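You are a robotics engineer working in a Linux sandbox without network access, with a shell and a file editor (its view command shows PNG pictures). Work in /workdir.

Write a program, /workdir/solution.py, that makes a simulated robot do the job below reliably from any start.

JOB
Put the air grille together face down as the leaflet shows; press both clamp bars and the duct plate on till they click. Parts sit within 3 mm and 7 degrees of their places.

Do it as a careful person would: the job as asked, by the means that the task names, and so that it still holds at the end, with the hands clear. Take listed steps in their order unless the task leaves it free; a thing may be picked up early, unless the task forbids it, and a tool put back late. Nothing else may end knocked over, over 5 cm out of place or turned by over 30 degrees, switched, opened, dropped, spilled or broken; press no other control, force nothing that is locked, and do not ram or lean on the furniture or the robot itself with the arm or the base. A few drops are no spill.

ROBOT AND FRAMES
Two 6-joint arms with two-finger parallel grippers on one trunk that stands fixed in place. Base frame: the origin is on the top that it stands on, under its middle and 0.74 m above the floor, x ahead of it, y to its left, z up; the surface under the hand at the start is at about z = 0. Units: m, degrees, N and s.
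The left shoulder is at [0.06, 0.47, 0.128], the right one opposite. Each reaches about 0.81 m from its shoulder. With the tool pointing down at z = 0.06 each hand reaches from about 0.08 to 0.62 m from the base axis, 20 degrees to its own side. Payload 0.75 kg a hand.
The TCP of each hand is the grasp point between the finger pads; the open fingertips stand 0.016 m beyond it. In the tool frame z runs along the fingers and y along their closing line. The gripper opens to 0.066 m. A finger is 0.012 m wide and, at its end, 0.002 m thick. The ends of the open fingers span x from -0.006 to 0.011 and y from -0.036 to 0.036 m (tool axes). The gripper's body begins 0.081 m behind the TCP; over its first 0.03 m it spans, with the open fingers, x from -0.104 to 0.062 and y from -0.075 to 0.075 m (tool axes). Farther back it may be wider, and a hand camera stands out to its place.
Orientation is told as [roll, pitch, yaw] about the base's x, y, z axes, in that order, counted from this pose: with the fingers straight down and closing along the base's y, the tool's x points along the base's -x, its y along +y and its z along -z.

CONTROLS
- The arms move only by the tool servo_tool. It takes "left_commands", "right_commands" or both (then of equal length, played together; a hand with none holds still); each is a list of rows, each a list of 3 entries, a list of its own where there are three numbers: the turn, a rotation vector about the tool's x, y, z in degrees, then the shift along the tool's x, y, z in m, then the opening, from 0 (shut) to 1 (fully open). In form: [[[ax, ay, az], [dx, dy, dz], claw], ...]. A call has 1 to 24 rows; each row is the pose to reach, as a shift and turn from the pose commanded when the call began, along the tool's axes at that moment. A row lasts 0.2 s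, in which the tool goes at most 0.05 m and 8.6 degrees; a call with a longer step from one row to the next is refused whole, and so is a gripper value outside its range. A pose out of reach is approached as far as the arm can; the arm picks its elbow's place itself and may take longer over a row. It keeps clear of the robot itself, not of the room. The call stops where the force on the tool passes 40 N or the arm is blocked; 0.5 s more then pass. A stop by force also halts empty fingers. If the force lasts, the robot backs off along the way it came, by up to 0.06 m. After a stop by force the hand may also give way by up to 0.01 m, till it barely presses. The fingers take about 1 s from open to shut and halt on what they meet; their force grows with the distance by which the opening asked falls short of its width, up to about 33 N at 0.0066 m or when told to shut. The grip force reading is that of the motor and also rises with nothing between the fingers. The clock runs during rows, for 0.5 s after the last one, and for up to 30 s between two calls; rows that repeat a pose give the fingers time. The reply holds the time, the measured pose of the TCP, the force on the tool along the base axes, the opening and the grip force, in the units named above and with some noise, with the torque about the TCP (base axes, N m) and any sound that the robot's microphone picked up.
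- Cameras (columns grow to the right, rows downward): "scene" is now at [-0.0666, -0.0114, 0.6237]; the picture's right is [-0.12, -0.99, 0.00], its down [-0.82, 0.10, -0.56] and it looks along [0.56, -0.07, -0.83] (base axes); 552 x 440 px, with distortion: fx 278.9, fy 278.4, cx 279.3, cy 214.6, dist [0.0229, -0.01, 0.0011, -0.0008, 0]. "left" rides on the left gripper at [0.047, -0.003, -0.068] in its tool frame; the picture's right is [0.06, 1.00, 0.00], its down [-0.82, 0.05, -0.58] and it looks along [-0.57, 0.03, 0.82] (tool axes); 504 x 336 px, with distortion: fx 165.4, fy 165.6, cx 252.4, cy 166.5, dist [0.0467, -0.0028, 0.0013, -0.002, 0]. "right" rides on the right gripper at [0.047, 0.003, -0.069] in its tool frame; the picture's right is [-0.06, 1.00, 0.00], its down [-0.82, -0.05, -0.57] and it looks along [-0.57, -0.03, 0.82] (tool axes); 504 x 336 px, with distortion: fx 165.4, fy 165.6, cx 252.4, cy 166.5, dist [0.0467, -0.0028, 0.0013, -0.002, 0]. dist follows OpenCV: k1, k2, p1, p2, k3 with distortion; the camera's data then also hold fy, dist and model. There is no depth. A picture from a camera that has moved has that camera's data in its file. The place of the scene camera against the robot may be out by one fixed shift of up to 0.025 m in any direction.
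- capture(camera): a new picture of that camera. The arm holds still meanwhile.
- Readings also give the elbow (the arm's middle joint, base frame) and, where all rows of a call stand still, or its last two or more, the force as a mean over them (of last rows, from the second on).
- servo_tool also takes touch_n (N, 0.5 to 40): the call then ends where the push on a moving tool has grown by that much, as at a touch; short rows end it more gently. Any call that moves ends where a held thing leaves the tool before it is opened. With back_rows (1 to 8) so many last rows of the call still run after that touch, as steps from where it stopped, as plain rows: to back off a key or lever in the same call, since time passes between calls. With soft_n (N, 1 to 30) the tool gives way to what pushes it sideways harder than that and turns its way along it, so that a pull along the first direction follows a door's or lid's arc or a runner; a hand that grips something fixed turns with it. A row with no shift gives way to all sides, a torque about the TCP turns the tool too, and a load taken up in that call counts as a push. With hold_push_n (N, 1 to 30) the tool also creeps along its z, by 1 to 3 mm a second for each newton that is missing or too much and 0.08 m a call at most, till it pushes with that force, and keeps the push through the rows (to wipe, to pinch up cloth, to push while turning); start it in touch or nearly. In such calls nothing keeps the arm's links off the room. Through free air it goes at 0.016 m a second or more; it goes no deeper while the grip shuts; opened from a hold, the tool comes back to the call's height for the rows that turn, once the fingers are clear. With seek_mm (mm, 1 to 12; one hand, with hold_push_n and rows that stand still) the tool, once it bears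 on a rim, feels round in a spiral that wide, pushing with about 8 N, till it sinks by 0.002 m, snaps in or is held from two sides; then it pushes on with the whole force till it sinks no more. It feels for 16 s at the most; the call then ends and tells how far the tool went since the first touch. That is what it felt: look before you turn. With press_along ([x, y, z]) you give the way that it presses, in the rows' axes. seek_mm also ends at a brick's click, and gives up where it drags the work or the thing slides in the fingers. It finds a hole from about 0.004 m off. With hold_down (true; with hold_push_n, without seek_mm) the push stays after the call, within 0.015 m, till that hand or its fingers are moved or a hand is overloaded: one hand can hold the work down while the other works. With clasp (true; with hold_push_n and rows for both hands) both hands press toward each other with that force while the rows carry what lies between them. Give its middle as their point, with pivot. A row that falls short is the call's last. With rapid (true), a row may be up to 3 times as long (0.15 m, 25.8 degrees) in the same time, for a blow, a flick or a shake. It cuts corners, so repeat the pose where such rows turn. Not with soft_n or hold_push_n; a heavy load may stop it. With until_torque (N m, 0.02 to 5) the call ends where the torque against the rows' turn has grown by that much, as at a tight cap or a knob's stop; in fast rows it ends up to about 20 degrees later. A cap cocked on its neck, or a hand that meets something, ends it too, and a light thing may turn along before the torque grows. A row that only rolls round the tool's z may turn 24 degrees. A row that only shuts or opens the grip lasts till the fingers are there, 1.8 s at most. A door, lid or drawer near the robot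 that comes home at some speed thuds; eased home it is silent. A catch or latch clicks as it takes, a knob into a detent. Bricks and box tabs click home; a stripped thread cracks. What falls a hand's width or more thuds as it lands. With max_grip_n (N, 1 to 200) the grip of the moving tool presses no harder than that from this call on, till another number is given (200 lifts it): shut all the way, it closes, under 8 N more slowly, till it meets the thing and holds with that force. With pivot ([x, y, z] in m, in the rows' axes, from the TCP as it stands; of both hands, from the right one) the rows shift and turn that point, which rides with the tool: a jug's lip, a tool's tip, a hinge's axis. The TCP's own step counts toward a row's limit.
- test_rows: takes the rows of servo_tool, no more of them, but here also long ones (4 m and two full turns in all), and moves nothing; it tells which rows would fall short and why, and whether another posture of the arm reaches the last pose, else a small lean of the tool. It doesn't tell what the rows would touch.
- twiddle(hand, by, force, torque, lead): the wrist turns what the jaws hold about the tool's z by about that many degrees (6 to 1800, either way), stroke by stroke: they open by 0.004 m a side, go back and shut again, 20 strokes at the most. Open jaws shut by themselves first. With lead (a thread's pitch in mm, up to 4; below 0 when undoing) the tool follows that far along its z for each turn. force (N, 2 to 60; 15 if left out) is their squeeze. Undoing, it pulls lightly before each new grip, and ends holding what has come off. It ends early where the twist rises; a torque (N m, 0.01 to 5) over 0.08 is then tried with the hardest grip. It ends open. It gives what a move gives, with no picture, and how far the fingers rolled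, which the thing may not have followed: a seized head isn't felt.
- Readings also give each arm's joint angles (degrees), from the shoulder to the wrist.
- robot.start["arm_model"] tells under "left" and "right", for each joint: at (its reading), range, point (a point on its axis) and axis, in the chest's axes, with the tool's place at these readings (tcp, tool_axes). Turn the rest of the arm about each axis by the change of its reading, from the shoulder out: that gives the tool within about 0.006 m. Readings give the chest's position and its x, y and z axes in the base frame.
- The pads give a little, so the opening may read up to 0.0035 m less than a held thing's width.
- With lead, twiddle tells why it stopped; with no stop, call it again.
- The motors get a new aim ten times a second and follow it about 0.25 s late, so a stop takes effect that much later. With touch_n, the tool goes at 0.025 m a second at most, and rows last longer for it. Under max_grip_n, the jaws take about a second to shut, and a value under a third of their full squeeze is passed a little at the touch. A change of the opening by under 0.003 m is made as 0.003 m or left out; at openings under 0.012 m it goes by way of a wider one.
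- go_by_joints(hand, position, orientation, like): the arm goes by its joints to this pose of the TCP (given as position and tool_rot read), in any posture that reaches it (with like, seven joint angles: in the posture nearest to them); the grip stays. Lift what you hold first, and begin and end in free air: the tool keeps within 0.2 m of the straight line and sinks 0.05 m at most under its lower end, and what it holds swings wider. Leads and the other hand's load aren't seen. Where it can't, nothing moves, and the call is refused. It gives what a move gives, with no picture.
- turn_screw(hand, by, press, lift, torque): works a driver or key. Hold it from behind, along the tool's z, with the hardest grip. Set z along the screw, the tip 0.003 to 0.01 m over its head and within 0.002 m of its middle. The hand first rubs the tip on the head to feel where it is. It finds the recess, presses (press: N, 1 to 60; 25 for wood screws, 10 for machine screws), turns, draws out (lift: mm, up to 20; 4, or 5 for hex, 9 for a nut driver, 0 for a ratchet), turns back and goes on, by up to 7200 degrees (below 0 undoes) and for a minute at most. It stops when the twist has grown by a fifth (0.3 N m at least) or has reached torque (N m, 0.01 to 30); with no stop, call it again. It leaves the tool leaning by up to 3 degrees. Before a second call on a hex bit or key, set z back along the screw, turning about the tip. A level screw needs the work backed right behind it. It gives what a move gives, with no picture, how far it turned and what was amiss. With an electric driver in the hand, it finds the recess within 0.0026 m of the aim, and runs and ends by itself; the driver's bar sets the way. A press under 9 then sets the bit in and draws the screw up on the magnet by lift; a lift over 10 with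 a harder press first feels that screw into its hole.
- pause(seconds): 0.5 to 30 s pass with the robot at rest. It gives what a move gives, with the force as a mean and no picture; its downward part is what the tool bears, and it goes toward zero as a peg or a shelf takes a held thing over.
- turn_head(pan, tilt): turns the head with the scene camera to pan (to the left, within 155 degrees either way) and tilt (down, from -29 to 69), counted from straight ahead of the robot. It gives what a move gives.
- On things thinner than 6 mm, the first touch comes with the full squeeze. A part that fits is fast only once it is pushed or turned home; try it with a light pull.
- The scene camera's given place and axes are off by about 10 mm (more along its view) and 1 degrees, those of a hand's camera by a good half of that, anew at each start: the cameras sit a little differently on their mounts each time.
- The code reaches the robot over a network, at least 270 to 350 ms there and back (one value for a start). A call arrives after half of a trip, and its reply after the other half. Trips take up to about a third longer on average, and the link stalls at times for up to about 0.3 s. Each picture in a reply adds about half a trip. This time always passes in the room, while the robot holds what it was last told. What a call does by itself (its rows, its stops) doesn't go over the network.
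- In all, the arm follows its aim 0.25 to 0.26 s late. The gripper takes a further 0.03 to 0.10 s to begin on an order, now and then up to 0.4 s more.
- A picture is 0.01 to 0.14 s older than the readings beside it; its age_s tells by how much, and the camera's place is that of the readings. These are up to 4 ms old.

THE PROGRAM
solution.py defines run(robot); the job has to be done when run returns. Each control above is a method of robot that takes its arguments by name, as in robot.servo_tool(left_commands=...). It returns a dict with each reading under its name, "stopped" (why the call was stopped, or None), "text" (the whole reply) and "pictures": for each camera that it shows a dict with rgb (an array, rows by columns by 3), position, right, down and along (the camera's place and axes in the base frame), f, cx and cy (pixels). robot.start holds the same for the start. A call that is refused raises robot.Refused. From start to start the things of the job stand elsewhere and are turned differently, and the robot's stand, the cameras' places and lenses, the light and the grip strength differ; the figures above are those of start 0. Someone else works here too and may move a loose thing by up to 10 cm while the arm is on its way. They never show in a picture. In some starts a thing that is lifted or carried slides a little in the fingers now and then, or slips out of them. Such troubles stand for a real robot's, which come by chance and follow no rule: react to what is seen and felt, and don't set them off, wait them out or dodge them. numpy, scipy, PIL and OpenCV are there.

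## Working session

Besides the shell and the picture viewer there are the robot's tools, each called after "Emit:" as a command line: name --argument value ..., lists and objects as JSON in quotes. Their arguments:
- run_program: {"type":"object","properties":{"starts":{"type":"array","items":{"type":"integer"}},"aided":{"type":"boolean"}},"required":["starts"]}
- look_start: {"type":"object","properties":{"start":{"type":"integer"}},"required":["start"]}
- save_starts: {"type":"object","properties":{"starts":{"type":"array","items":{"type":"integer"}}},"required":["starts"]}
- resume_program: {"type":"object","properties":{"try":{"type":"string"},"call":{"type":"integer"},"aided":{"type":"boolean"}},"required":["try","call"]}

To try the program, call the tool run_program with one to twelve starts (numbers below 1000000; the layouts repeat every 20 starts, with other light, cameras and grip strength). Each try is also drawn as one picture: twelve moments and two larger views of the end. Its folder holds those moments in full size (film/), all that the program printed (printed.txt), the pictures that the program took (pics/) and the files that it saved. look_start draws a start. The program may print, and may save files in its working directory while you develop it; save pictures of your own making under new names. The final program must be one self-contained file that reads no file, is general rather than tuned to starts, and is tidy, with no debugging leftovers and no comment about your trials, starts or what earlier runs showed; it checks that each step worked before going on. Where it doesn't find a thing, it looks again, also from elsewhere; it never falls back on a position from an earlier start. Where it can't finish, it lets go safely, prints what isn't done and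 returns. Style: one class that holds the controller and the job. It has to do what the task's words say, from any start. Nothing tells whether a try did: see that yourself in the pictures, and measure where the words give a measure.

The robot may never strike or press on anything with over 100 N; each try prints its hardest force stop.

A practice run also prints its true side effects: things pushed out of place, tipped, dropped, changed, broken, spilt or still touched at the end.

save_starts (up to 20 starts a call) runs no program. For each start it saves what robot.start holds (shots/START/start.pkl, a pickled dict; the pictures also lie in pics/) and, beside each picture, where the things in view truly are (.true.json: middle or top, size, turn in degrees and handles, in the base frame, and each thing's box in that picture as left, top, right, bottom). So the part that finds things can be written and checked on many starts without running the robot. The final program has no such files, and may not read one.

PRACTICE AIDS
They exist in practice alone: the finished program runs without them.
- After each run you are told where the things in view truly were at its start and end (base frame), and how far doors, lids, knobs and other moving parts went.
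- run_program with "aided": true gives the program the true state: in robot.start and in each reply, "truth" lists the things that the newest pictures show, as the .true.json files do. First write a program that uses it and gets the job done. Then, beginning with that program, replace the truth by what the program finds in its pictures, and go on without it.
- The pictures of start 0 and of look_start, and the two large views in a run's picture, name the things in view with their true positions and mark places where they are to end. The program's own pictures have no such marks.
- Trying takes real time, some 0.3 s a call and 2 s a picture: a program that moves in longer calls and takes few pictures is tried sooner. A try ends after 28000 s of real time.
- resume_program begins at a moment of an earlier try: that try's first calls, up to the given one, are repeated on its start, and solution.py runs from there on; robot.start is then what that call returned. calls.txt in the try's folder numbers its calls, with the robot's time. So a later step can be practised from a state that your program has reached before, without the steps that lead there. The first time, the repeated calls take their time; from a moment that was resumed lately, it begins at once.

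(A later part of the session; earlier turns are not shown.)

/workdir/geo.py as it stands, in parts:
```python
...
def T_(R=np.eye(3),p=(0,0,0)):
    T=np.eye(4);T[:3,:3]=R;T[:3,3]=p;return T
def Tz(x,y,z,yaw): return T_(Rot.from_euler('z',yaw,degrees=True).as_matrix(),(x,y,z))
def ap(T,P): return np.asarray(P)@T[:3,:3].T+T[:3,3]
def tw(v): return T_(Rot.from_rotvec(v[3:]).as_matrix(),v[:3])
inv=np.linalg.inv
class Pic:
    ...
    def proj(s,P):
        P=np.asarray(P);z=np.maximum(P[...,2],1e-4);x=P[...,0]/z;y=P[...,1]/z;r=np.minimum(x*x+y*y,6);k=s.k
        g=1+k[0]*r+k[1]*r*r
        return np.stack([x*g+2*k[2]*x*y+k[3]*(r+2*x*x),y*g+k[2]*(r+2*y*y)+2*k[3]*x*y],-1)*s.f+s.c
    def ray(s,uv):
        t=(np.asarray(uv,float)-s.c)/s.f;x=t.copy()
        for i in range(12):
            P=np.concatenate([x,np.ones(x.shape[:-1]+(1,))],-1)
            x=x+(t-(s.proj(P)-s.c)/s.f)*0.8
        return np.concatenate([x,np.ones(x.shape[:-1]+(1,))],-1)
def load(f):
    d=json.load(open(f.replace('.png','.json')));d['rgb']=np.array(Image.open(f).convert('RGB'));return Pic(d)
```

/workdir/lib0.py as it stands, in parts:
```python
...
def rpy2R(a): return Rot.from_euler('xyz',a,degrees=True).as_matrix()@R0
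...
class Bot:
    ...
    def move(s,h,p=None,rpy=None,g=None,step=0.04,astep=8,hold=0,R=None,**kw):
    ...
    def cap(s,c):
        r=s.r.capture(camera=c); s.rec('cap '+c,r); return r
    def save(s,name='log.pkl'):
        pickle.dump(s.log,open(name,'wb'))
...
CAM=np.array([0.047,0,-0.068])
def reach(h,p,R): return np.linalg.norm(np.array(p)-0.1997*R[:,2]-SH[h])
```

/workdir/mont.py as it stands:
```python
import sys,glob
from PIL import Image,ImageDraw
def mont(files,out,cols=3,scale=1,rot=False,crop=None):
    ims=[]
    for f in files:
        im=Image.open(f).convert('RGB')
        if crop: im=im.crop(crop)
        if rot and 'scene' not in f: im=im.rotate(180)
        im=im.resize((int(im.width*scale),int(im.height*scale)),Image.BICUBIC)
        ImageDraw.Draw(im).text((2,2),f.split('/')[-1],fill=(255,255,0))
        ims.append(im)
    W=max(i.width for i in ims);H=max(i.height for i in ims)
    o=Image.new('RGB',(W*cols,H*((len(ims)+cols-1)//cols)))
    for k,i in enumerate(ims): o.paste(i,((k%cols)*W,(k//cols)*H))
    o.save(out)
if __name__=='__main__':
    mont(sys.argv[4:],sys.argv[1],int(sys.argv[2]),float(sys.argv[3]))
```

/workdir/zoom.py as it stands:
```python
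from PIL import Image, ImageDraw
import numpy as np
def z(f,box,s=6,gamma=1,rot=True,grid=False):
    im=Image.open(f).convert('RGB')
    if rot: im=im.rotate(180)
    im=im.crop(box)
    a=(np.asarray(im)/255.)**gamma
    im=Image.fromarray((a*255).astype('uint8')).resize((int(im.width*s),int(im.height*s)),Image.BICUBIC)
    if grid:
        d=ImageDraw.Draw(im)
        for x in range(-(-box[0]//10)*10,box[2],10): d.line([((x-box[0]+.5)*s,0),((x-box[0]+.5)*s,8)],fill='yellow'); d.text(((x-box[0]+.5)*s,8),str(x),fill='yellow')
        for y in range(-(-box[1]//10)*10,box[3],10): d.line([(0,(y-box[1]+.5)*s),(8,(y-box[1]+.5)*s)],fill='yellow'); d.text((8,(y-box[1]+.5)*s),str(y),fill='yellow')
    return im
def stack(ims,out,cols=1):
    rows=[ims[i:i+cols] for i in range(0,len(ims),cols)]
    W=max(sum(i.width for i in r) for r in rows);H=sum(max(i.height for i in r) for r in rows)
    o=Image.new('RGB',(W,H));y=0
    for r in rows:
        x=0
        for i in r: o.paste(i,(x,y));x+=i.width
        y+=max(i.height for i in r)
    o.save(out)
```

```bash
cd /workdir; cat > shp.py <<'EOF'
from geo import *
from scipy.spatial import ConvexHull
from scipy.ndimage import map_coordinates
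def box(x0,x1,y0,y1,z0,z1): return np.array([[x,y,z] for x in(x0,x1) for y in(y0,y1) for z in(z0,z1)],float)
def prism(poly,axis,a,b):
    return np.array([np.insert(p,axis,t) for p in np.array(poly,float) for t in(a,b)])
def topo(V):
    H=ConvexHull(V);eq=np.round(H.equations,6)+0.0
    pl=[]
    for e in H.equations:
        if not any(np.allclose(e,q,atol=1e-6) for q in pl): pl.append(e)
    pl=np.array(pl);on=np.abs(V@pl[:,:3].T+pl[:,3])<1e-6
    E=[(i,j) for i in range(len(V)) for j in range(i) if (on[i]&on[j]).sum()==2]
    return pl,E
class Shape:
    def __init__(s,solids,step=1.5):
        s.solids=solids;s.V=np.concatenate([v for v,m in solids]);s.mat=np.array([m for v,m in solids])
        tp=[topo(v) for v,m in solids];K=max(len(p) for p,e in tp)
        s.pl=np.array([np.concatenate([p,np.tile(p[:1],(K-len(p),1))]) for p,e in tp])
        s.ij=[];s.t=[];o=0
        for (v,m),(p,E) in zip(solids,tp):
            for i,j in E:
                L=np.linalg.norm(v[i]-v[j]);n=max(1,int(L/step))
                for k in range(n): s.ij.append((i+o,j+o));s.t.append((k+.5)/n)
            o+=len(v)
        s.ij=np.array(s.ij);s.t=np.array(s.t)[:,None]
    def samples(s,V=None,idx=slice(None)):
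        V=s.V if V is None else V
        a,b=V[s.ij[idx,0]],V[s.ij[idx,1]];d=b-a
        return a+d*s.t[idx],d/np.linalg.norm(d,axis=1)[:,None]
    def cast(s,o,D):
        n=s.pl[...,:3].astype('f4');num=-(s.pl[...,:3]@o+s.pl[...,3]).astype('f4')
        den=(D.astype('f4')@n.reshape(-1,3).T).reshape(len(D),*num.shape)
        with np.errstate(all='ignore'): t=num/den
        ti=np.where(den<0,t,-np.inf);to=np.where(den>=0,t,np.inf).min(2)
        k=ti.argmax(2);ti=ti.max(2);ti[(ti>to)|(ti<0)]=np.inf
        j=ti.argmin(1);r=np.arange(len(D))
        return ti[r,j],j,s.pl[j,k[r,j],:3]
ALB=np.array([130,215,55,150,100,140.])  # wood white black orange teal grey
def edges(pic,C,sh,spacing=2.0):
    """C: camera->object (mm)."""
    P,Tn=sh.samples();Ci=inv(C);Pc=ap(Ci,P);uv=pic.proj(Pc);H,W=pic.rgb.shape[:2]
    ok=(Pc[:,2]>10)&(uv[:,0]>3)&(uv[:,0]<W-4)&(uv[:,1]>3)&(uv[:,1]<H-4)
    idx=np.nonzero(ok)[0]
    t,_,_=sh.cast(C[:3,3],P[idx]-C[:3,3]);idx=idx[t>0.997]
    d=pic.proj(ap(Ci,P[idx]+Tn[idx]*.5))-uv[idx];ln=np.linalg.norm(d,axis=1);d/=ln[:,None]+1e-9
    n=np.c_[-d[:,1],d[:,0]];L=[]
    for sg in(-1,1):
        D=pic.ray(uv[idx]+sg*0.6*n)@C[:3,:3].T;t,j,nn=sh.cast(C[:3,3],D)
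        hit=np.isfinite(t);m=np.where(hit,sh.mat[j],0);nn[~hit]=[0,0,1];L.append((m,nn))
    b=[ALB[m]*(0.5+0.5*np.maximum(nn[:,2],0)**2) for m,nn in L]
    con=np.log(b[1]/b[0])
    k=(np.abs(con)>0.2)&(ln>0.1)
    return idx[k],n[k],con[k],np.c_[L[0][0],L[1][0]][k]
def search(pic,uv,n,sign,R=3):
    g=cv2.GaussianBlur(pic.rgb.astype('f4').mean(2),(0,0),0.5)
    s=np.arange(-R-.5,R+.6,.25);pr=0
    tn=np.c_[-n[:,1],n[:,0]]
    for a in(-.7,0,.7):
        q=(uv+a*tn)[:,None]+n[:,None]*s[None,:,None]
        pr=pr+map_coordinates(g,[q[...,1],q[...,0]],order=3,mode='nearest')/3
    d=(pr[:,4:]-pr[:,:-4])/(pr[:,4:]+pr[:,:-4]+20)*2;s=s[2:-2]
    d=np.where(sign[:,None]==0,np.abs(d),d*sign[:,None])
    k=(d*np.exp(-(s/R)**2)).argmax(1);r=np.arange(len(k))
    for i in range(4):
        k=np.clip(k,1,len(s)-2);k=k+(d[r,k+1]>d[r,k])-(d[r,k-1]>d[r,k])*1
    good=(k>0)&(k<len(s)-1);k=np.clip(k,1,len(s)-2)
    a,b,c=d[r,k-1],d[r,k],d[r,k+1]
    off=s[k]+.25*np.clip(.5*(a-c)/np.minimum(a-2*b+c,-1e-9),-1,1)
    return off,b*good
def fingermask(pic):
    g=cv2.GaussianBlur(pic.rgb.astype('f4').max(2),(0,0),1);m=(g<42).astype('u1');m[:135]=0
    m=cv2.morphologyEx(m,cv2.MORPH_OPEN,np.ones((7,7),'u1'))
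    n,l=cv2.connectedComponents(m);keep=set(l[-5:,:].ravel())|set(l[200:,:3].ravel())|set(l[200:,-3:].ravel());keep.discard(0)
    return cv2.dilate(np.isin(l,list(keep)).astype('u1'),np.ones((11,11),'u1'))>0
def draw(pic,uv,s=4,gamma=.55,col=(255,0,0),box=None,extra=None):
    im=cv2.resize(((pic.rgb/255.)**gamma*255).astype('u1'),None,fx=s,fy=s,interpolation=cv2.INTER_CUBIC)
    for U,c in [(uv,col)]+(extra or []):
        for u in U: cv2.circle(im,(int((u[0]+.5)*s),int((u[1]+.5)*s)),1 if s>2 else 0,c,-1)
    im=Image.fromarray(im[::-1,::-1] if pic.rgb.shape[0]<400 else im)
    return im.crop([b*s for b in box]) if box else im
def calib(build,par,views,free,iters=(4,3,2,2,1.5),verbose=True,uns=()):
    """views: list of [pic,C]."""
    from scipy.optimize import least_squares
    for R in iters:
        sh=Shape(build(par));obs=[]
        for pic,C in views:
            idx,n,con,mm=edges(pic,C,sh);uv=pic.proj(ap(inv(C),sh.samples(idx=idx)[0]))
            sign=np.sign(con)*~((mm.min(1)==0)&np.isin(mm.max(1),(1,5)))
            off,st=search(pic,uv,n,sign,R);fm=fingermask(pic)
            k=(st>0.04)&~fm[uv[:,1].astype(int),uv[:,0].astype(int)]
            obs.append((idx[k],n[k],uv[k]+n[k]*off[k,None]))
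        def unpack(x):
            p=dict(par);p.update({k:par[k]+x[i] for i,k in enumerate(free)})
            return p,[C@tw(x[len(free)+6*i:][:6]*[1,1,1,.01,.01,.01]) for i,(_,C) in enumerate(views)]
        def res(x):
            p,Cs=unpack(x);V=np.concatenate([v for v,m in build(p)]);out=[x*0.05]
            for (pic,_),C,(idx,n,u) in zip(views,Cs,obs):
                out.append(((pic.proj(ap(inv(C),sh.samples(V,idx)[0]))-u)*n).sum(1))
            return np.concatenate(out)
        r=least_squares(res,np.zeros(len(free)+6*len(views)),loss='cauchy',f_scale=R/5,max_nfev=12)
        par,Cs=unpack(r.x)
        for v,C in zip(views,Cs): v[1]=C
        if verbose: print(R,len(r.fun),np.median(np.abs(r.fun)).round(3),{k:round(float(v),2) for k,v in par.items() if k in free})
    return par
def overlay(pic,C,sh,**kw):
    idx=edges(pic,C,sh)[0];return draw(pic,pic.proj(ap(inv(C),sh.samples(idx=idx)[0])),**kw)
def mm(T): T=T.copy();T[:3,3]*=1000;return T
EOF
cat > m2.py <<'EOF'
from shp import *
from zoom import stack
np.set_printoptions(precision=2,suppress=True,linewidth=200)
def frame(p):
    S=[];a=p['a'];b=p['ay'];w=p['w'];F=105;H=44;ft=p['ft']
    for s in(-1,1):
        S+=[(box(s*a,s*(a+w),-b-w,b+w,ft,H),1),(box(-a,a,s*b,s*(b+w),ft,H),1),(box(s*a,s*F,-F,F,0,ft),1),(box(-a,a,s*b,s*F,0,ft),1)]
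        x0,x1=s*p['cx']-p['cw']/2,s*p['cx']+p['cw']/2
        S.append((box(x0,x1,-b,b,p['c0'],p['floor']),2))
        for k in range(8):
            y=(k-3.5)*p['pitch'];h=(p['pitch']-p['slot'])/2;t=p['top']/2
            lo,hi=(y-h,y+h);lt,ht=y-t,y+t
            if k==0: lo=-b;lt=-b
            if k==7: hi=b;ht=b
            S.append((prism([(lo,p['floor']),(hi,p['floor']),(hi,p['zc']),(ht,p['zt']),(lt,p['zt']),(lo,p['zc'])] if 0<k<7 else
              ([(lo,p['floor']),(hi,p['floor']),(hi,p['zc']),(ht,p['zt']),(lt,p['zt'])] if k==0 else [(lo,p['floor']),(hi,p['floor']),(ht,p['zt']),(lt,p['zt']),(lo,p['zc'])]),0,x0,x1),2))
        for e in(-1,1):
            y0,y1=e*b,e*(b-p['sd']);c=s*p['cx']
            S.append((box(c-p['sw']/2,c+p['sw']/2,y0,y1,p['s0'],p['sz']),2))
            for q in(-1,1):
                i=c+q*p['sw']/2;o=c+q*p['so']/2;m=c+q*p['sm']/2
                S.append((prism([(i,p['s0']),(o,p['s0']),(o,p['pz']),(m,p['pz']),(i,p['pc'])],1,y0,y1),2))
    return S
par=dict(a=80,ay=80,w=3,ft=2,cx=50,cw=10,c0=0.3,floor=4,pitch=20.5,slot=4,top=12,zc=10,zt=14,sd=5,sw=13,s0=12,sz=23,so=21,sm=18,pz=31,pc=27)
if __name__=='__main__':
    TF=Tz(0.335,0.02,0,-84);views=[]
    for n in (25,27,29,32,34,37,39,41,44):
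        pic=load(f'runs/005_start0/pics/{n:03d}_left.png')
        T=T_(Rot.from_rotvec(np.radians([-1.27,2.7,3.74])).as_matrix()@pic.T[:3,:3],pic.T[:3,3]+[-.0067,-.0012,.0016])
        views.append([pic,mm(inv(TF)@T)])
    sh=Shape(frame(par))
    stack([overlay(p,C,sh,s=1) for p,C in views],'v/a.png',3)
EOF
time python3 m2.py
```

```text
real	0m1.887s
user	0m2.661s
sys	0m0.135s
```

View /workdir/v/a.png

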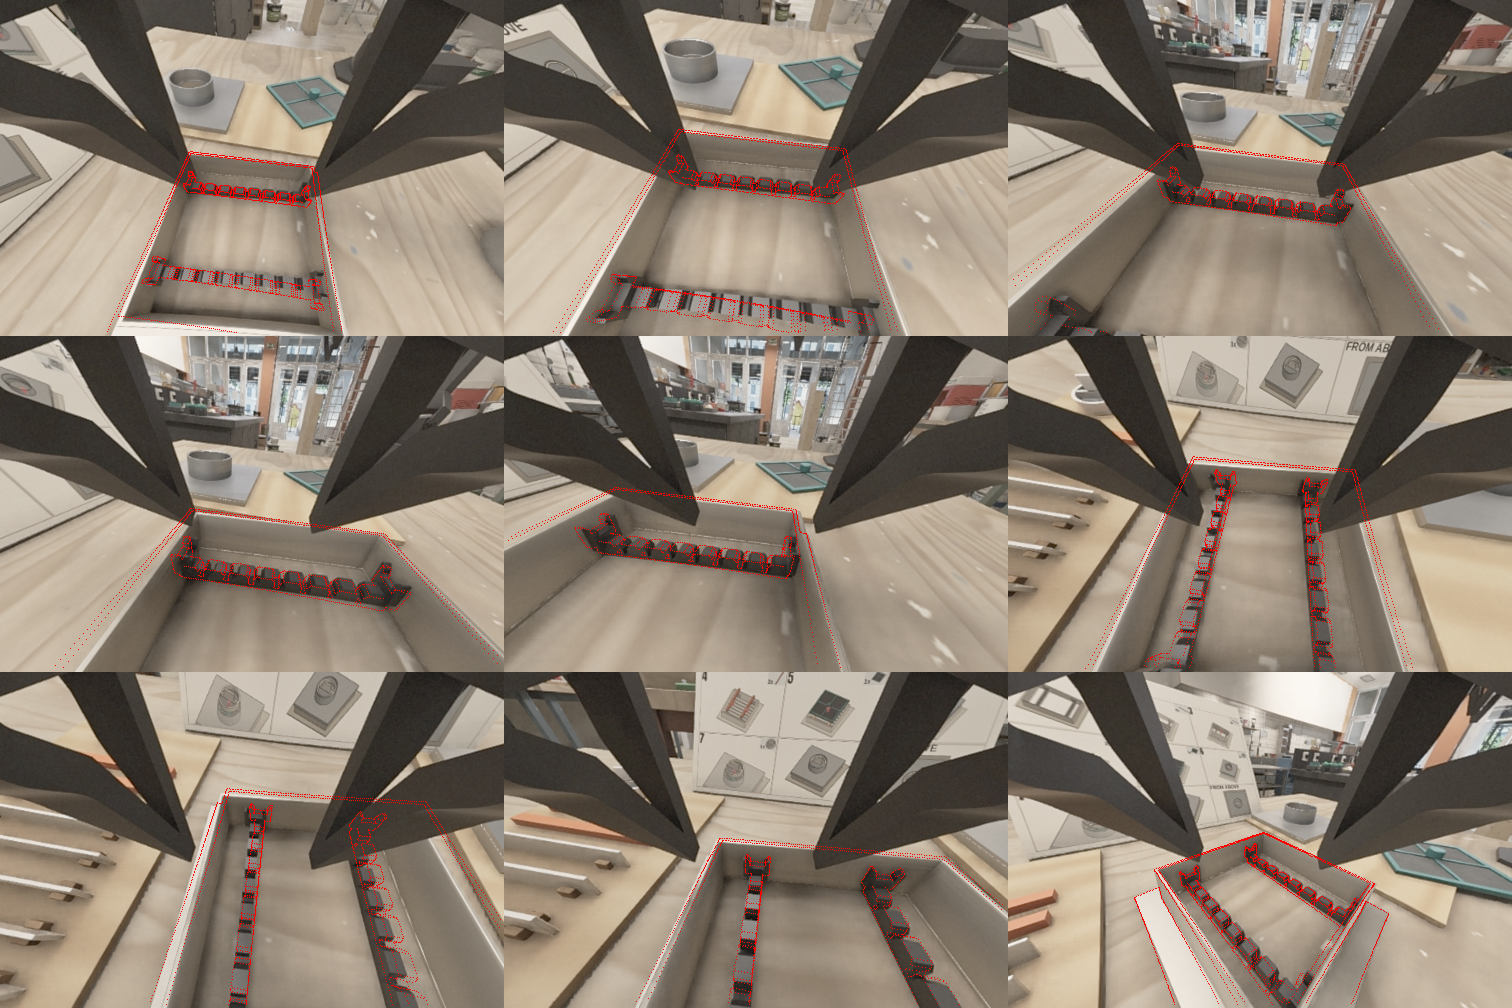

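```bash
cd /workdir; cat > m3.py <<'EOF'
from m2 import *
TF=Tz(0.335,0.02,0,-84);views=[]
for n in (25,27,29,32,34,37,39,41,44):
    pic=load(f'runs/005_start0/pics/{n:03d}_left.png')
    T=T_(Rot.from_rotvec(np.radians([-1.27,2.7,3.74])).as_matrix()@pic.T[:3,:3],pic.T[:3,3]+[-.0067,-.0012,.0016])
    views.append([pic,mm(inv(TF)@T)])
calib(frame,par,views,[],(10,10,8,6,4))
par=calib(frame,par,views,['a','ay','w','cx','cw','pitch','zt','top'],(4,3))
par=calib(frame,par,views,[k for k in par if k not in('ft',)],(3,2,2,1.5,1.5))
pickle.dump((par,[C for p,C in views]),open('frame_cal.pkl','wb'))
for p,C in views:
    C=C.copy();C[:3,3]/=1000;T=TF@C
    print((T[:3,3]-p.T[:3,3])*1000,Rot.from_matrix(T[:3,:3]@p.T[:3,:3].T).as_rotvec(degrees=True))
sh=Shape(frame(par))
stack([overlay(*views[8],sh,s=5,box=(110,150,410,336)),overlay(*views[1],sh,s=4,box=(60,230,420,336))],'v/a.png',1)
EOF
time python3 m3.py
```

```text
10 12071 1.204 {}
10 13036 0.922 {}
8 12751 0.806 {}
6 12487 0.702 {}
4 12117 0.583 {}
4 12054 0.492 {'a': 82.13, 'ay': 81.44, 'w': 1.76, 'cx': 50.63, 'cw': 9.85, 'pitch': 20.42, 'top': 11.98, 'zt': 14.51}
3 10954 0.358 {'a': 81.7, 'ay': 81.56, 'w': 0.25, 'cx': 50.39, 'cw': 9.68, 'pitch': 20.27, 'top': 11.86, 'zt': 14.57}
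3 8489 0.212 {'a': 81.56, 'ay': 80.61, 'w': 0.02, 'cx': 50.22, 'cw': 9.9, 'c0': 0.72, 'floor': 2.91, 'pitch': 20.16, 'slot': 4.13, 'top': 11.77, 'zc': 9.8, 'zt': 13.98, 'sd': 6.14, 'sw': 13.17, 's0': 10.43, 'sz': 23.23, 'so': 20.79, 'sm': 17.88, 'pz': 31.69, 'pc': 28.11}
2 8243 0.183 {'a': 81.37, 'ay': 80.46, 'w': 0.01, 'cx': 50.16, 'cw': 9.9, 'c0': 0.52, 'floor': 2.48, 'pitch': 20.14, 'slot': 4.26, 'top': 11.75, 'zc': 9.74, 'zt': 13.78, 'sd': 6.11, 'sw': 13.26, 's0': 10.1, 'sz': 23.01, 'so': 20.83, 'sm': 17.82, 'pz': 31.63, 'pc': 27.99}
2 8286 0.183 {'a': 81.34, 'ay': 80.46, 'w': 0.01, 'cx': 50.16, 'cw': 9.93, 'c0': 0.49, 'floor': 2.28, 'pitch': 20.15, 'slot': 4.27, 'top': 11.75, 'zc': 9.71, 'zt': 13.72, 'sd': 6.11, 'sw': 13.25, 's0': 10.01, 'sz': 22.96, 'so': 20.83, 'sm': 17.8, 'pz': 31.57, 'pc': 27.94}
1.5 8326 0.176 {'a': 81.33, 'ay': 80.48, 'w': 0.01, 'cx': 50.14, 'cw': 9.96, 'c0': 0.49, 'floor': 1.73, 'pitch': 20.16, 'slot': 4.35, 'top': 11.78, 'zc': 9.68, 'zt': 13.67, 'sd': 6.11, 'sw': 13.26, 's0': 9.96, 'sz': 22.85, 'so': 20.85, 'sm': 17.76, 'pz': 31.48, 'pc': 27.82}
1.5 8457 0.169 {'a': 81.41, 'ay': 80.51, 'w': 0.01, 'cx': 50.19, 'cw': 9.99, 'c0': 0.58, 'floor': 1.26, 'pitch': 20.18, 'slot': 4.4, 'top': 11.81, 'zc': 9.9, 'zt': 13.73, 'sd': 6.1, 'sw': 13.26, 's0': 10.02, 'sz': 22.91, 'so': 20.87, 'sm': 17.76, 'pz': 31.54, 'pc': 27.89}
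[0.89 8.12 1.05] [-2.72  3.68  0.56]
[1.09 7.21 0.91] [-2.67  3.78  0.99]
[2.22 6.68 0.3 ] [-3.28  3.31  1.66]
[2.3  6.45 0.65] [-3.42  2.98  1.61]
[0.21 5.81 0.06] [-3.22  2.88  2.33]
[0.01 4.12 6.66] [-2.97  4.15  1.1 ]
[-1.46  3.38  5.16] [-3.25  3.44  1.68]
[-0.83  0.11  4.01] [-1.11  4.08  2.58]
[-2.32  4.64 -0.71] [-1.99  3.02  2.62]
real	0m46.213s
user	1m15.015s
sys	0m0.632s
```

View /workdir/v/a.png

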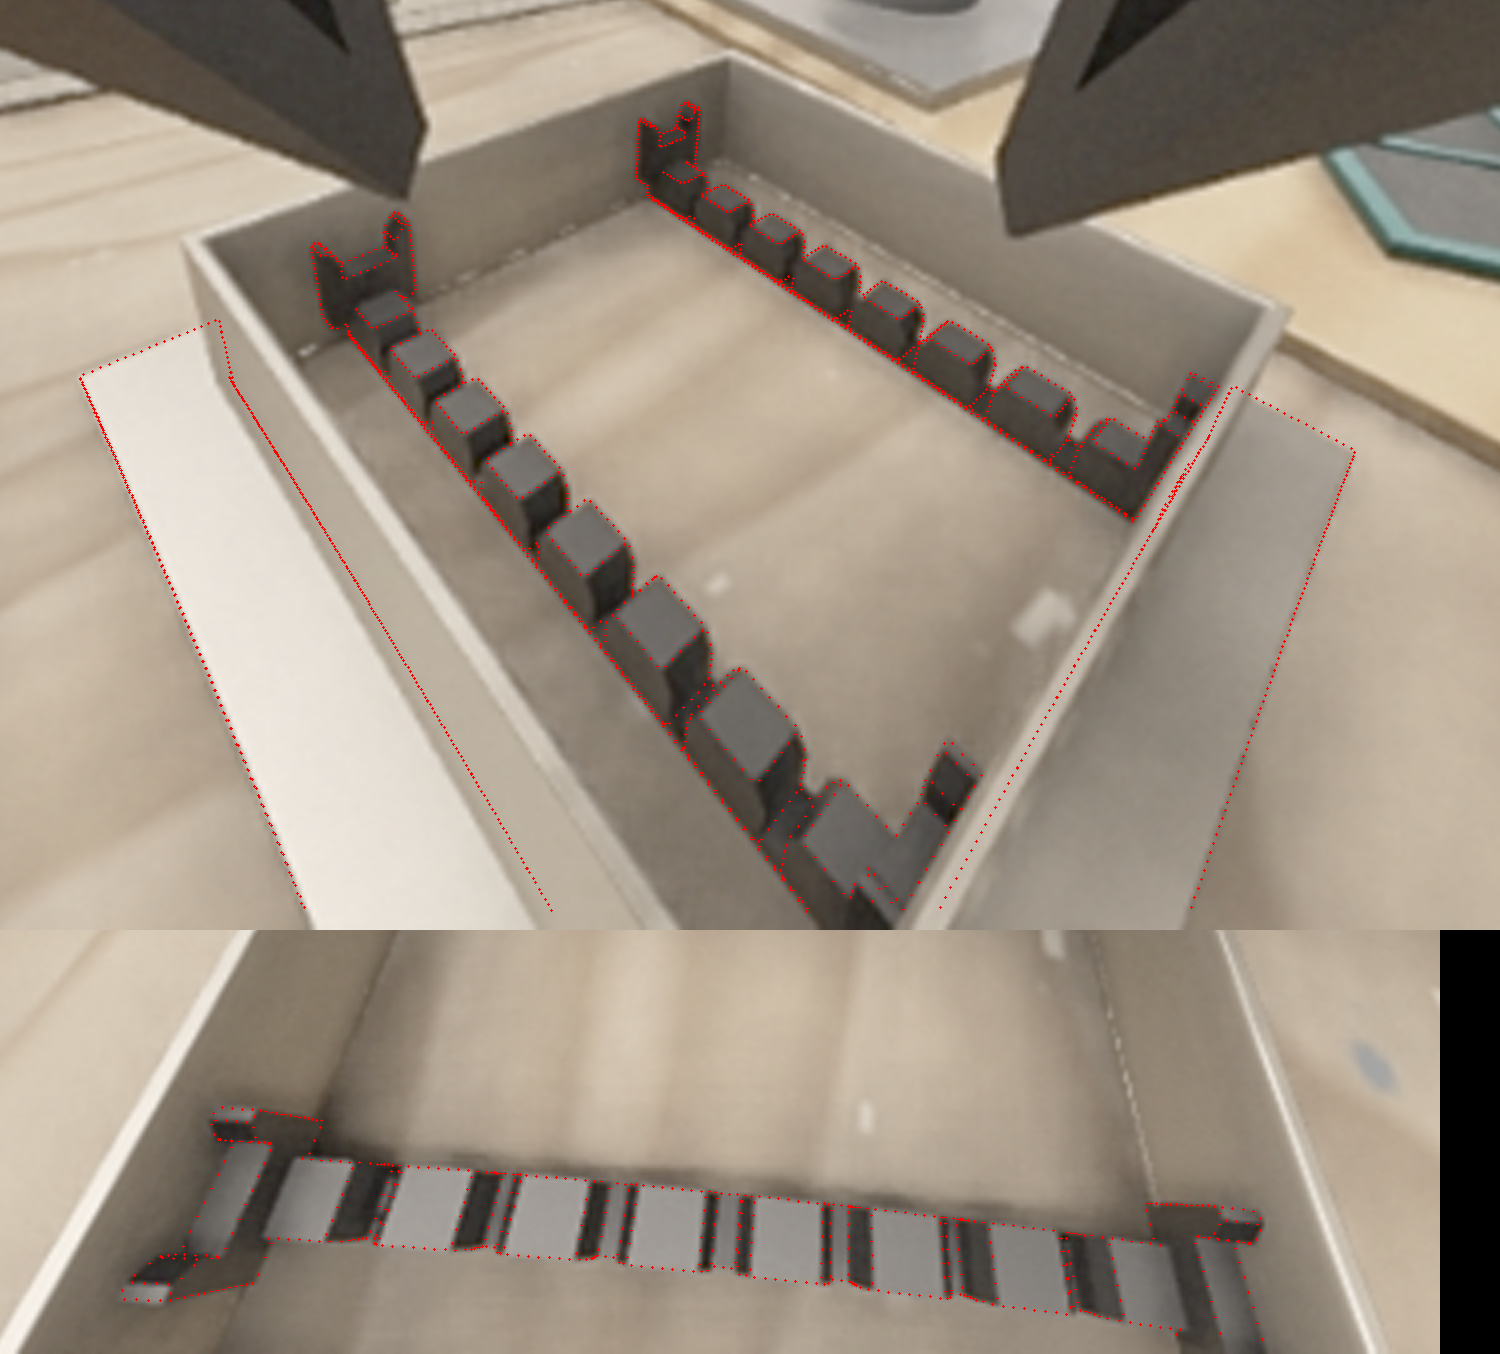

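```bash
cd /workdir; sed -i 's/sign=np.sign(con)\*~((mm.min(1)==0)&np.isin(mm.max(1),(1,5)))/sign=np.sign(con)*~((mm.min(1)==0)\&np.isin(mm.max(1),uns))/' shp.py; cat > m4.py <<'EOF'
from m2 import *
TF=Tz(0.335,0.02,0,-84);views=[]
par,Cs=pickle.load(open('frame_cal.pkl','rb'))
for n,C in zip((25,27,29,32,34,37,39,41,44),Cs):
    views.append([load(f'runs/005_start0/pics/{n:03d}_left.png'),C])
par.update(a=80,ay=80,w=3,pitch=20,cx=50,floor=3,c0=.3)
calib(frame,par,views,[],(3,2))
par=calib(frame,par,views,[k for k in par if k not in('pitch','floor')],(2,2,1.5,1.5))
pickle.dump((par,[C for p,C in views]),open('frame_cal2.pkl','wb'))
for p,C in views:
    C=C.copy();C[:3,3]/=1000;T=TF@C
    print((T[:3,3]-p.T[:3,3])*1000,Rot.from_matrix(T[:3,:3]@p.T[:3,:3].T).as_rotvec(degrees=True))
sh=Shape(frame(par))
stack([overlay(*views[8],sh,s=5,box=(110,150,410,336)),overlay(*views[0],sh,s=6,box=(110,240,360,336))],'v/a.png',1)
EOF
time python3 m4.py
```

```text
3 10647 0.353 {}
2 10109 0.304 {}
2 10131 0.22 {'a': 80.73, 'ay': 80.79, 'w': 3.01, 'ft': 2.3, 'cx': 49.91, 'cw': 9.87, 'c0': 2.04, 'slot': 4.42, 'top': 11.65, 'zc': 11.67, 'zt': 15.29, 'sd': 6.71, 'sw': 13.31, 's0': 11.3, 'sz': 24.15, 'so': 20.62, 'sm': 17.66, 'pz': 32.7, 'pc': 29.17}
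2 11446 0.216 {'a': 80.95, 'ay': 81.04, 'w': 2.89, 'ft': 2.64, 'cx': 49.88, 'cw': 9.96, 'c0': 2.43, 'slot': 4.33, 'top': 11.67, 'zc': 11.6, 'zt': 15.59, 'sd': 7.0, 'sw': 13.31, 's0': 11.68, 'sz': 24.48, 'so': 20.62, 'sm': 17.77, 'pz': 33.06, 'pc': 29.61}
1.5 11602 0.195 {'a': 80.94, 'ay': 81.1, 'w': 2.84, 'ft': 2.52, 'cx': 49.83, 'cw': 10.08, 'c0': 2.89, 'slot': 4.39, 'top': 11.71, 'zc': 12.03, 'zt': 15.84, 'sd': 7.2, 'sw': 13.33, 's0': 12.09, 'sz': 24.74, 'so': 20.69, 'sm': 17.68, 'pz': 33.35, 'pc': 29.83}
1.5 11687 0.193 {'a': 80.96, 'ay': 81.15, 'w': 2.83, 'ft': 2.6, 'cx': 49.82, 'cw': 10.08, 'c0': 2.93, 'slot': 4.4, 'top': 11.71, 'zc': 12.04, 'zt': 15.87, 'sd': 7.25, 'sw': 13.32, 's0': 12.19, 'sz': 24.77, 'so': 20.74, 'sm': 17.65, 'pz': 33.47, 'pc': 29.88}
[1.56 6.74 2.32] [-2.45  3.84  0.57]
[0.78 7.28 1.74] [-2.85  3.69  0.97]
[1.18 5.43 2.02] [-3.03  3.14  1.98]
[2.46 6.36 1.68] [-3.57  3.14  1.55]
[0.73 5.53 1.96] [-3.16  3.02  2.31]
[-0.45  3.7   6.98] [-2.85  3.86  1.12]
[-0.46  1.95  6.57] [-2.91  3.71  1.76]
[-0.63  2.82  3.06] [-2.44  3.91  2.24]
[-0.98  4.16  2.8 ] [-1.74  3.51  2.58]
real	0m26.663s
user	0m41.427s
sys	0m0.358s
```

View /workdir/v/a.png

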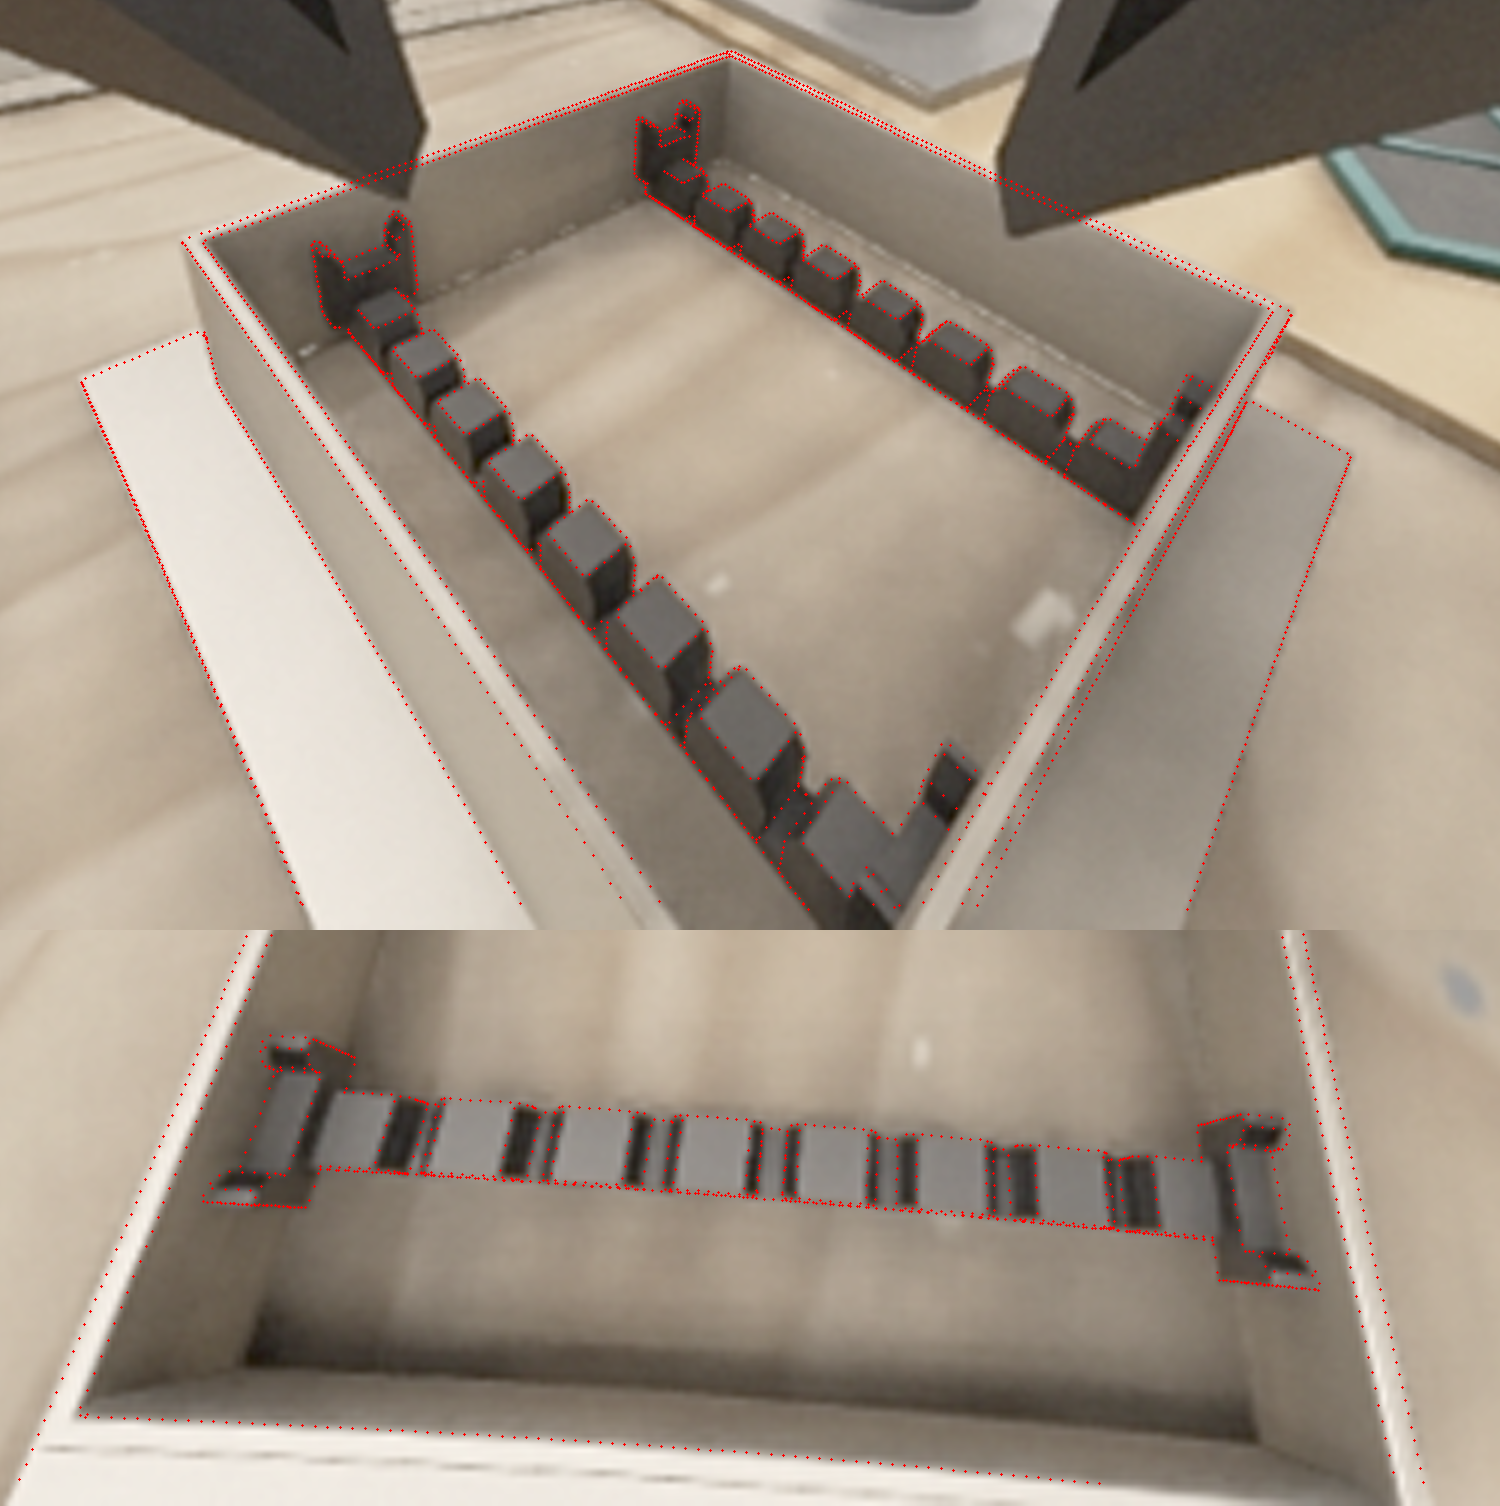

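```bash
cd /workdir; cat > explore_body.py <<'EOF'

def cam(b,h,c,rpy,g=None):
    R=rpy2R(rpy);p=np.array(c)-R@CAM
    print('reach',reach(h,p,R),p)
    if b is None: return
    b.move(h,p,R=R,hold=2,g=g); b.cap(h)
def run(robot):
    b=Bot(robot) if robot else None
    def mv(*a,**k):
        if b: b.move(*a,**k)
    mv('right',[0.3,-0.4,0.25],[0,0,0])
    mv('left',[0.3,0.3,0.2],[0,-40,-84])
    h='left'
    F=np.array([0.335,0.02,0]);a=np.radians(-84);X=np.array([np.cos(a),np.sin(a),0]);Y=np.array([-np.sin(a),np.cos(a),0]);Z=np.array([0,0,1.])
    cam(b,h,F-0.125*X-0.085*Y+0.085*Z,[0,-45,-84])
    cam(b,h,F-0.125*X-0.082*Y+0.075*Z,[0,-55,-84])
    cam(b,h,F+0.0*X-0.06*Y+0.085*Z,[0,-45,-84])
    cam(b,h,F+0.02*X+0.02*Y+0.085*Z,[0,-45,-50])
    cam(b,h,F-0.082*X-0.125*Y+0.085*Z,[0,-45,6])
    cam(b,h,F-0.082*X-0.125*Y+0.075*Z,[0,-55,6])
    cam(b,h,F-0.115*X-0.115*Y+0.075*Z,[0,-55,-39])
    cam(b,h,F-0.05*X+0.01*Y+0.085*Z,[0,-45,6])
    mv(h,[0.25,0.25,0.2],[0,-50,-60])
    # fingers of the right hand
    mv('right',[0.3,-0.03,0.14],[0,0,90],g=0)
    cam(b,h,[0.3,0.09,0.13],[0,-50,-90])
    mv('right',[0.3,-0.03,0.14],[0,0,90],g=0.3,hold=4)
    if b: b.cap('left');b.cap('right')
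    mv('right',[0.3,-0.03,0.14],[0,0,0],g=0,hold=4)
    if b: b.cap('left');b.cap('right')
    mv(h,[0.25,0.25,0.2],[0,-50,-60])
    mv('right',[0.485,-0.264,0.12],[0,0,0],g=0.6)
    if b: b.cap('right')
    mv('right',[0.485,-0.264,0.052],hold=3)
    mv('right',g=0,hold=6)
    if b: b.cap('right')
    mv('right',[0.485,-0.264,0.2],hold=3)
    if b: b.cap('right')
    mv('right',[0.3,-0.14,0.22],hold=3)
    cam(b,h,[0.3,0.10,0.13],[0,-60,-90])
    cam(b,h,[0.22,0.06,0.13],[0,-65,-75])
    cam(b,h,[0.22,0.06,0.175],[0,-55,-75])
    mv(h,[0.25,0.25,0.2],[0,-50,-60])
    mv('right',[0.485,-0.264,0.15])
    mv('right',[0.485,-0.264,0.055],hold=3)
    mv('right',g=0.6,hold=5)
    mv('right',[0.485,-0.264,0.15])
    if b: b.save()
EOF
cat lib0.py explore_body.py > solution.py; python3 -c "
from solution import *
run(None)"
```

```text
reach 0.33446331530590273 [0.24589955 0.0545585  0.07015076]
reach 0.3125471058163908 [0.24902351 0.05353629 0.07449695]
reach 0.4561091469266583 [ 0.28382866 -0.06714352  0.07015076]
reach 0.5017757691147596 [ 0.40925075 -0.06009252  0.07015076]
reach 0.4051336742320855 [0.28298524 0.09698471 0.07015076]
reach 0.399505073522816 [0.28432104 0.09712511 0.07449695]
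reach 0.3148309415586331 [0.27284843 0.07032935 0.07449695]
reach 0.46886932401472564 [0.42059061 0.07927135 0.07015076]
reach 0.4102754926697763 [0.3        0.00769796 0.12229453]
reach 0.3840221334427062 [0.3        0.01761027 0.13670319]
reach 0.35581210874692487 [ 0.24109168 -0.01871522  0.14385842]
reach 0.39418722773904996 [ 0.24139409 -0.01984385  0.17449695]
```

Emit:
run_program --starts '[0]' --aided true

```text
start 0: the program ran to its end; ended at 77 s after 48 calls; force stops 0; side effects: none; picture: runs/007_start0/film.png
truly, at the start (base frame, m): grille frame middle [0.335, 0.02, 0.022], turned -84.0 degrees; grille slat middle [0.225, 0.27, 0.019], turned -90.0 degrees; grille slat middle [0.253, 0.27, 0.019], turned -90.0 degrees; grille slat middle [0.281, 0.27, 0.019], turned -90.0 degrees; grille slat middle [0.309, 0.27, 0.019], turned -90.0 degrees; grille slat middle [0.337, 0.27, 0.019], turned -90.0 degrees; grille slat middle [0.365, 0.27, 0.019], turned -90.0 degrees; grille slat middle [0.393, 0.27, 0.019], turned -90.0 degrees; filter cassette middle [0.237, -0.291, 0.021], turned 123.0 degrees; draught shutter middle [0.537, 0.302, 0.028], turned -70.0 degrees; clamp bar middle [0.427, 0.27, 0.014], turned 0.0 degrees; clamp bar middle [0.459, 0.27, 0.014], turned 0.0 degrees; duct plate middle [0.485, -0.225, 0.032], turned -90.0 degrees; grille slat board middle [0.38, 0.27, 0.009], turned -90.0 degrees; grille filter board middle [0.39, -0.225, 0.005], turned -90.0 degrees; air grille leaflet middle [0.676, 0.02, 0.133], turned -90.0 degrees
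truly, at the end (base frame, m): grille frame middle [0.317, 0.034, 0.022], turned -82.0 degrees; grille slat middle [0.225, 0.27, 0.019], turned -90.0 degrees; grille slat middle [0.253, 0.27, 0.019], turned -90.0 degrees; grille slat middle [0.281, 0.27, 0.019], turned -90.0 degrees; grille slat middle [0.309, 0.27, 0.019], turned -90.0 degrees; grille slat middle [0.337, 0.27, 0.019], turned -90.0 degrees; grille slat middle [0.365, 0.27, 0.019], turned -90.0 degrees; grille slat middle [0.393, 0.27, 0.019], turned -90.0 degrees; filter cassette middle [0.237, -0.291, 0.021], turned 123.0 degrees; draught shutter middle [0.537, 0.302, 0.028], turned -70.0 degrees; clamp bar middle [0.427, 0.27, 0.014], turned 0.0 degrees; clamp bar middle [0.459, 0.27, 0.014], turned 0.0 degrees; duct plate middle [0.479, -0.22, 0.032], turned -84.0 degrees; grille filter board middle [0.39, -0.225, 0.005], turned -90.0 degrees; grille slat board middle [0.38, 0.27, 0.009], turned -90.0 degrees; air grille leaflet middle [0.676, 0.02, 0.133], turned -90.0 degrees
0.0, -11.1, -5.3] g 0.0201 0.0 stop=None pics=[]
 t=43.2 right cmd [ 0.3  -0.03  0.14] [0. 0. 0.] got [0.2988, -0.0312, 0.1344] [-0.9, 0.3, 0.5] F [-0.8, -2.2, -3.9] g 0.0 26.0 stop=None pics=[]
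 t=46.5 left cmd [0.25 0.25 0.2 ] [ -0. -50. -60.] got [0.2498, 0.2483, 0.2015] [1.4, -50.4, -61.6] F [3.0, -1.7, 0.8] g 0.0661 0.0 stop=None pics=[]
 t=48.9 right cmd [ 0.485 -0.264  0.12 ] [0. 0. 0.] got [0.4793, -0.2647, 0.12] [0.2, 0.3, -0.5] F [-7.7, -3.6, -1.7] g 0.0399 0.0 stop=None pics=[]
 t=51.1 right cmd [ 0.485 -0.264  0.052] [0. 0. 0.] got [0.4854, -0.2611, 0.0569] [0.7, -0.3, -0.1] F [1.5, 1.0, 2.4] g 0.0399 0.1 stop=None pics=[]
 t=54.0 right cmd [ 0.485 -0.264  0.052] [0. 0. 0.] got [0.485, -0.2613, 0.0563] [0.7, -0.3, -0.1] F [1.3, 0.8, 4.6] g 0.0027 33.1 stop=None pics=[]
 t=56.6 right cmd [ 0.485 -0.264  0.2  ] [0. 0. 0.] got [0.4829, -0.2624, 0.1868] [-0.3, 2.0, 0.2] F [-0.4, -0.4, -5.8] g 0.0027 33.5 stop=None pics=[]
 t=59.7 right cmd [ 0.3  -0.14  0.22] [0. 0. 0.] got [0.3014, -0.1383, 0.2137] [-0.5, 0.4, 0.2] F [5.3, 6.2, 0.4] g 0.0027 33.0 stop=None pics=[]
reach 0.3840221334427062 [0.3        0.01761027 0.13670319]
 t=62.3 left cmd [0.3    0.0176 0.1367] [ -0. -60. -90.] got [0.3006, 0.021, 0.135] [0.4, -59.1, -90.3] F [-3.4, 3.5, 1.3] g 0.0661 0.0 stop=None pics=[]
reach 0.35581210874692487 [ 0.24109168 -0.01871522  0.14385842]
 t=64.6 left cmd [ 0.2411 -0.0187  0.1439] [ -0. -65. -75.] got [0.2443, -0.0178, 0.1348] [1.3, -64.1, -76.1] F [3.0, -5.5, -1.7] g 0.0661 0.0 stop=None pics=[]
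reach 0.39418722773904996 [ 0.24139409 -0.01984385  0.17449695]
 t=66.5 left cmd [ 0.2414 -0.0198  0.1745] [  0. -55. -75.] got [0.2435, -0.0143, 0.1419] [1.8, -57.1, -76.4] F [0.2, -0.4, -3.6] g 0.0661 0.1 stop=None pics=[]
 t=69.2 left cmd [0.25 0.25 0.2 ] [ -0. -50. -60.] got [0.252, 0.2492, 0.1689] [-1.2, -54.7, -59.1] F [2.7, -2.6, 1.0] g 0.0661 0.0 stop=None pics=[]
 t=71.2 right cmd [ 0.485 -0.264  0.15 ] [0. 0. 0.] got [0.4816, -0.2635, 0.1483] [0.1, 0.9, -0.5] F [-9.1, -3.0, -4.2] g 0.0027 32.5 stop=None pics=[]
 t=73.2 right cmd [ 0.485 -0.264  0.055] [0. 0. 0.] got [0.4841, -0.2622, 0.0602] [0.6, -0.1, -0.2] F [0.4, 0.1, 0.6] g 0.0027 33.3 stop=None pics=[]
 t=75.6 right cmd [ 0.485 -0.264  0.055] [0. 0. 0.] got [0.484, -0.2613, 0.06] [0.8, -0.1, 0.0] F [-0.2, 0.2, 1.5] g 0.0395 0.2 stop=None pics=[]
 t=77.0 right cmd [ 0.485 -0.264  0.15 ] [0. 0. 0.] got [0.4824, -0.263, 0.1388] [0.1, 1.6, 0.1] F [-0.6, 0.1, -3.1] g 0.0395 0.1 stop=None pics=[]
```

```bash
cd /workdir; python3 -c "
from mont import *
F=sorted(glob.glob('runs/007_start0/pics/*.png'))[3:]
print(F)
mont(F[:8],'v/a.png',2,1.5,True,crop=(0,0,504,250));mont(F[8:],'v/b.png',3,1,True)"
```

```text
['runs/007_start0/pics/005_left.png', 'runs/007_start0/pics/007_left.png', 'runs/007_start0/pics/010_left.png', 'runs/007_start0/pics/012_left.png', 'runs/007_start0/pics/015_left.png', 'runs/007_start0/pics/018_left.png', 'runs/007_start0/pics/020_left.png', 'runs/007_start0/pics/023_left.png', 'runs/007_start0/pics/028_left.png', 'runs/007_start0/pics/031_left.png', 'runs/007_start0/pics/032_right.png', 'runs/007_start0/pics/034_left.png', 'runs/007_start0/pics/036_right.png', 'runs/007_start0/pics/040_right.png', 'runs/007_start0/pics/044_right.png', 'runs/007_start0/pics/046_right.png', 'runs/007_start0/pics/050_left.png',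 'runs/007_start0/pics/052_left.png', 'runs/007_start0/pics/055_left.png']
```

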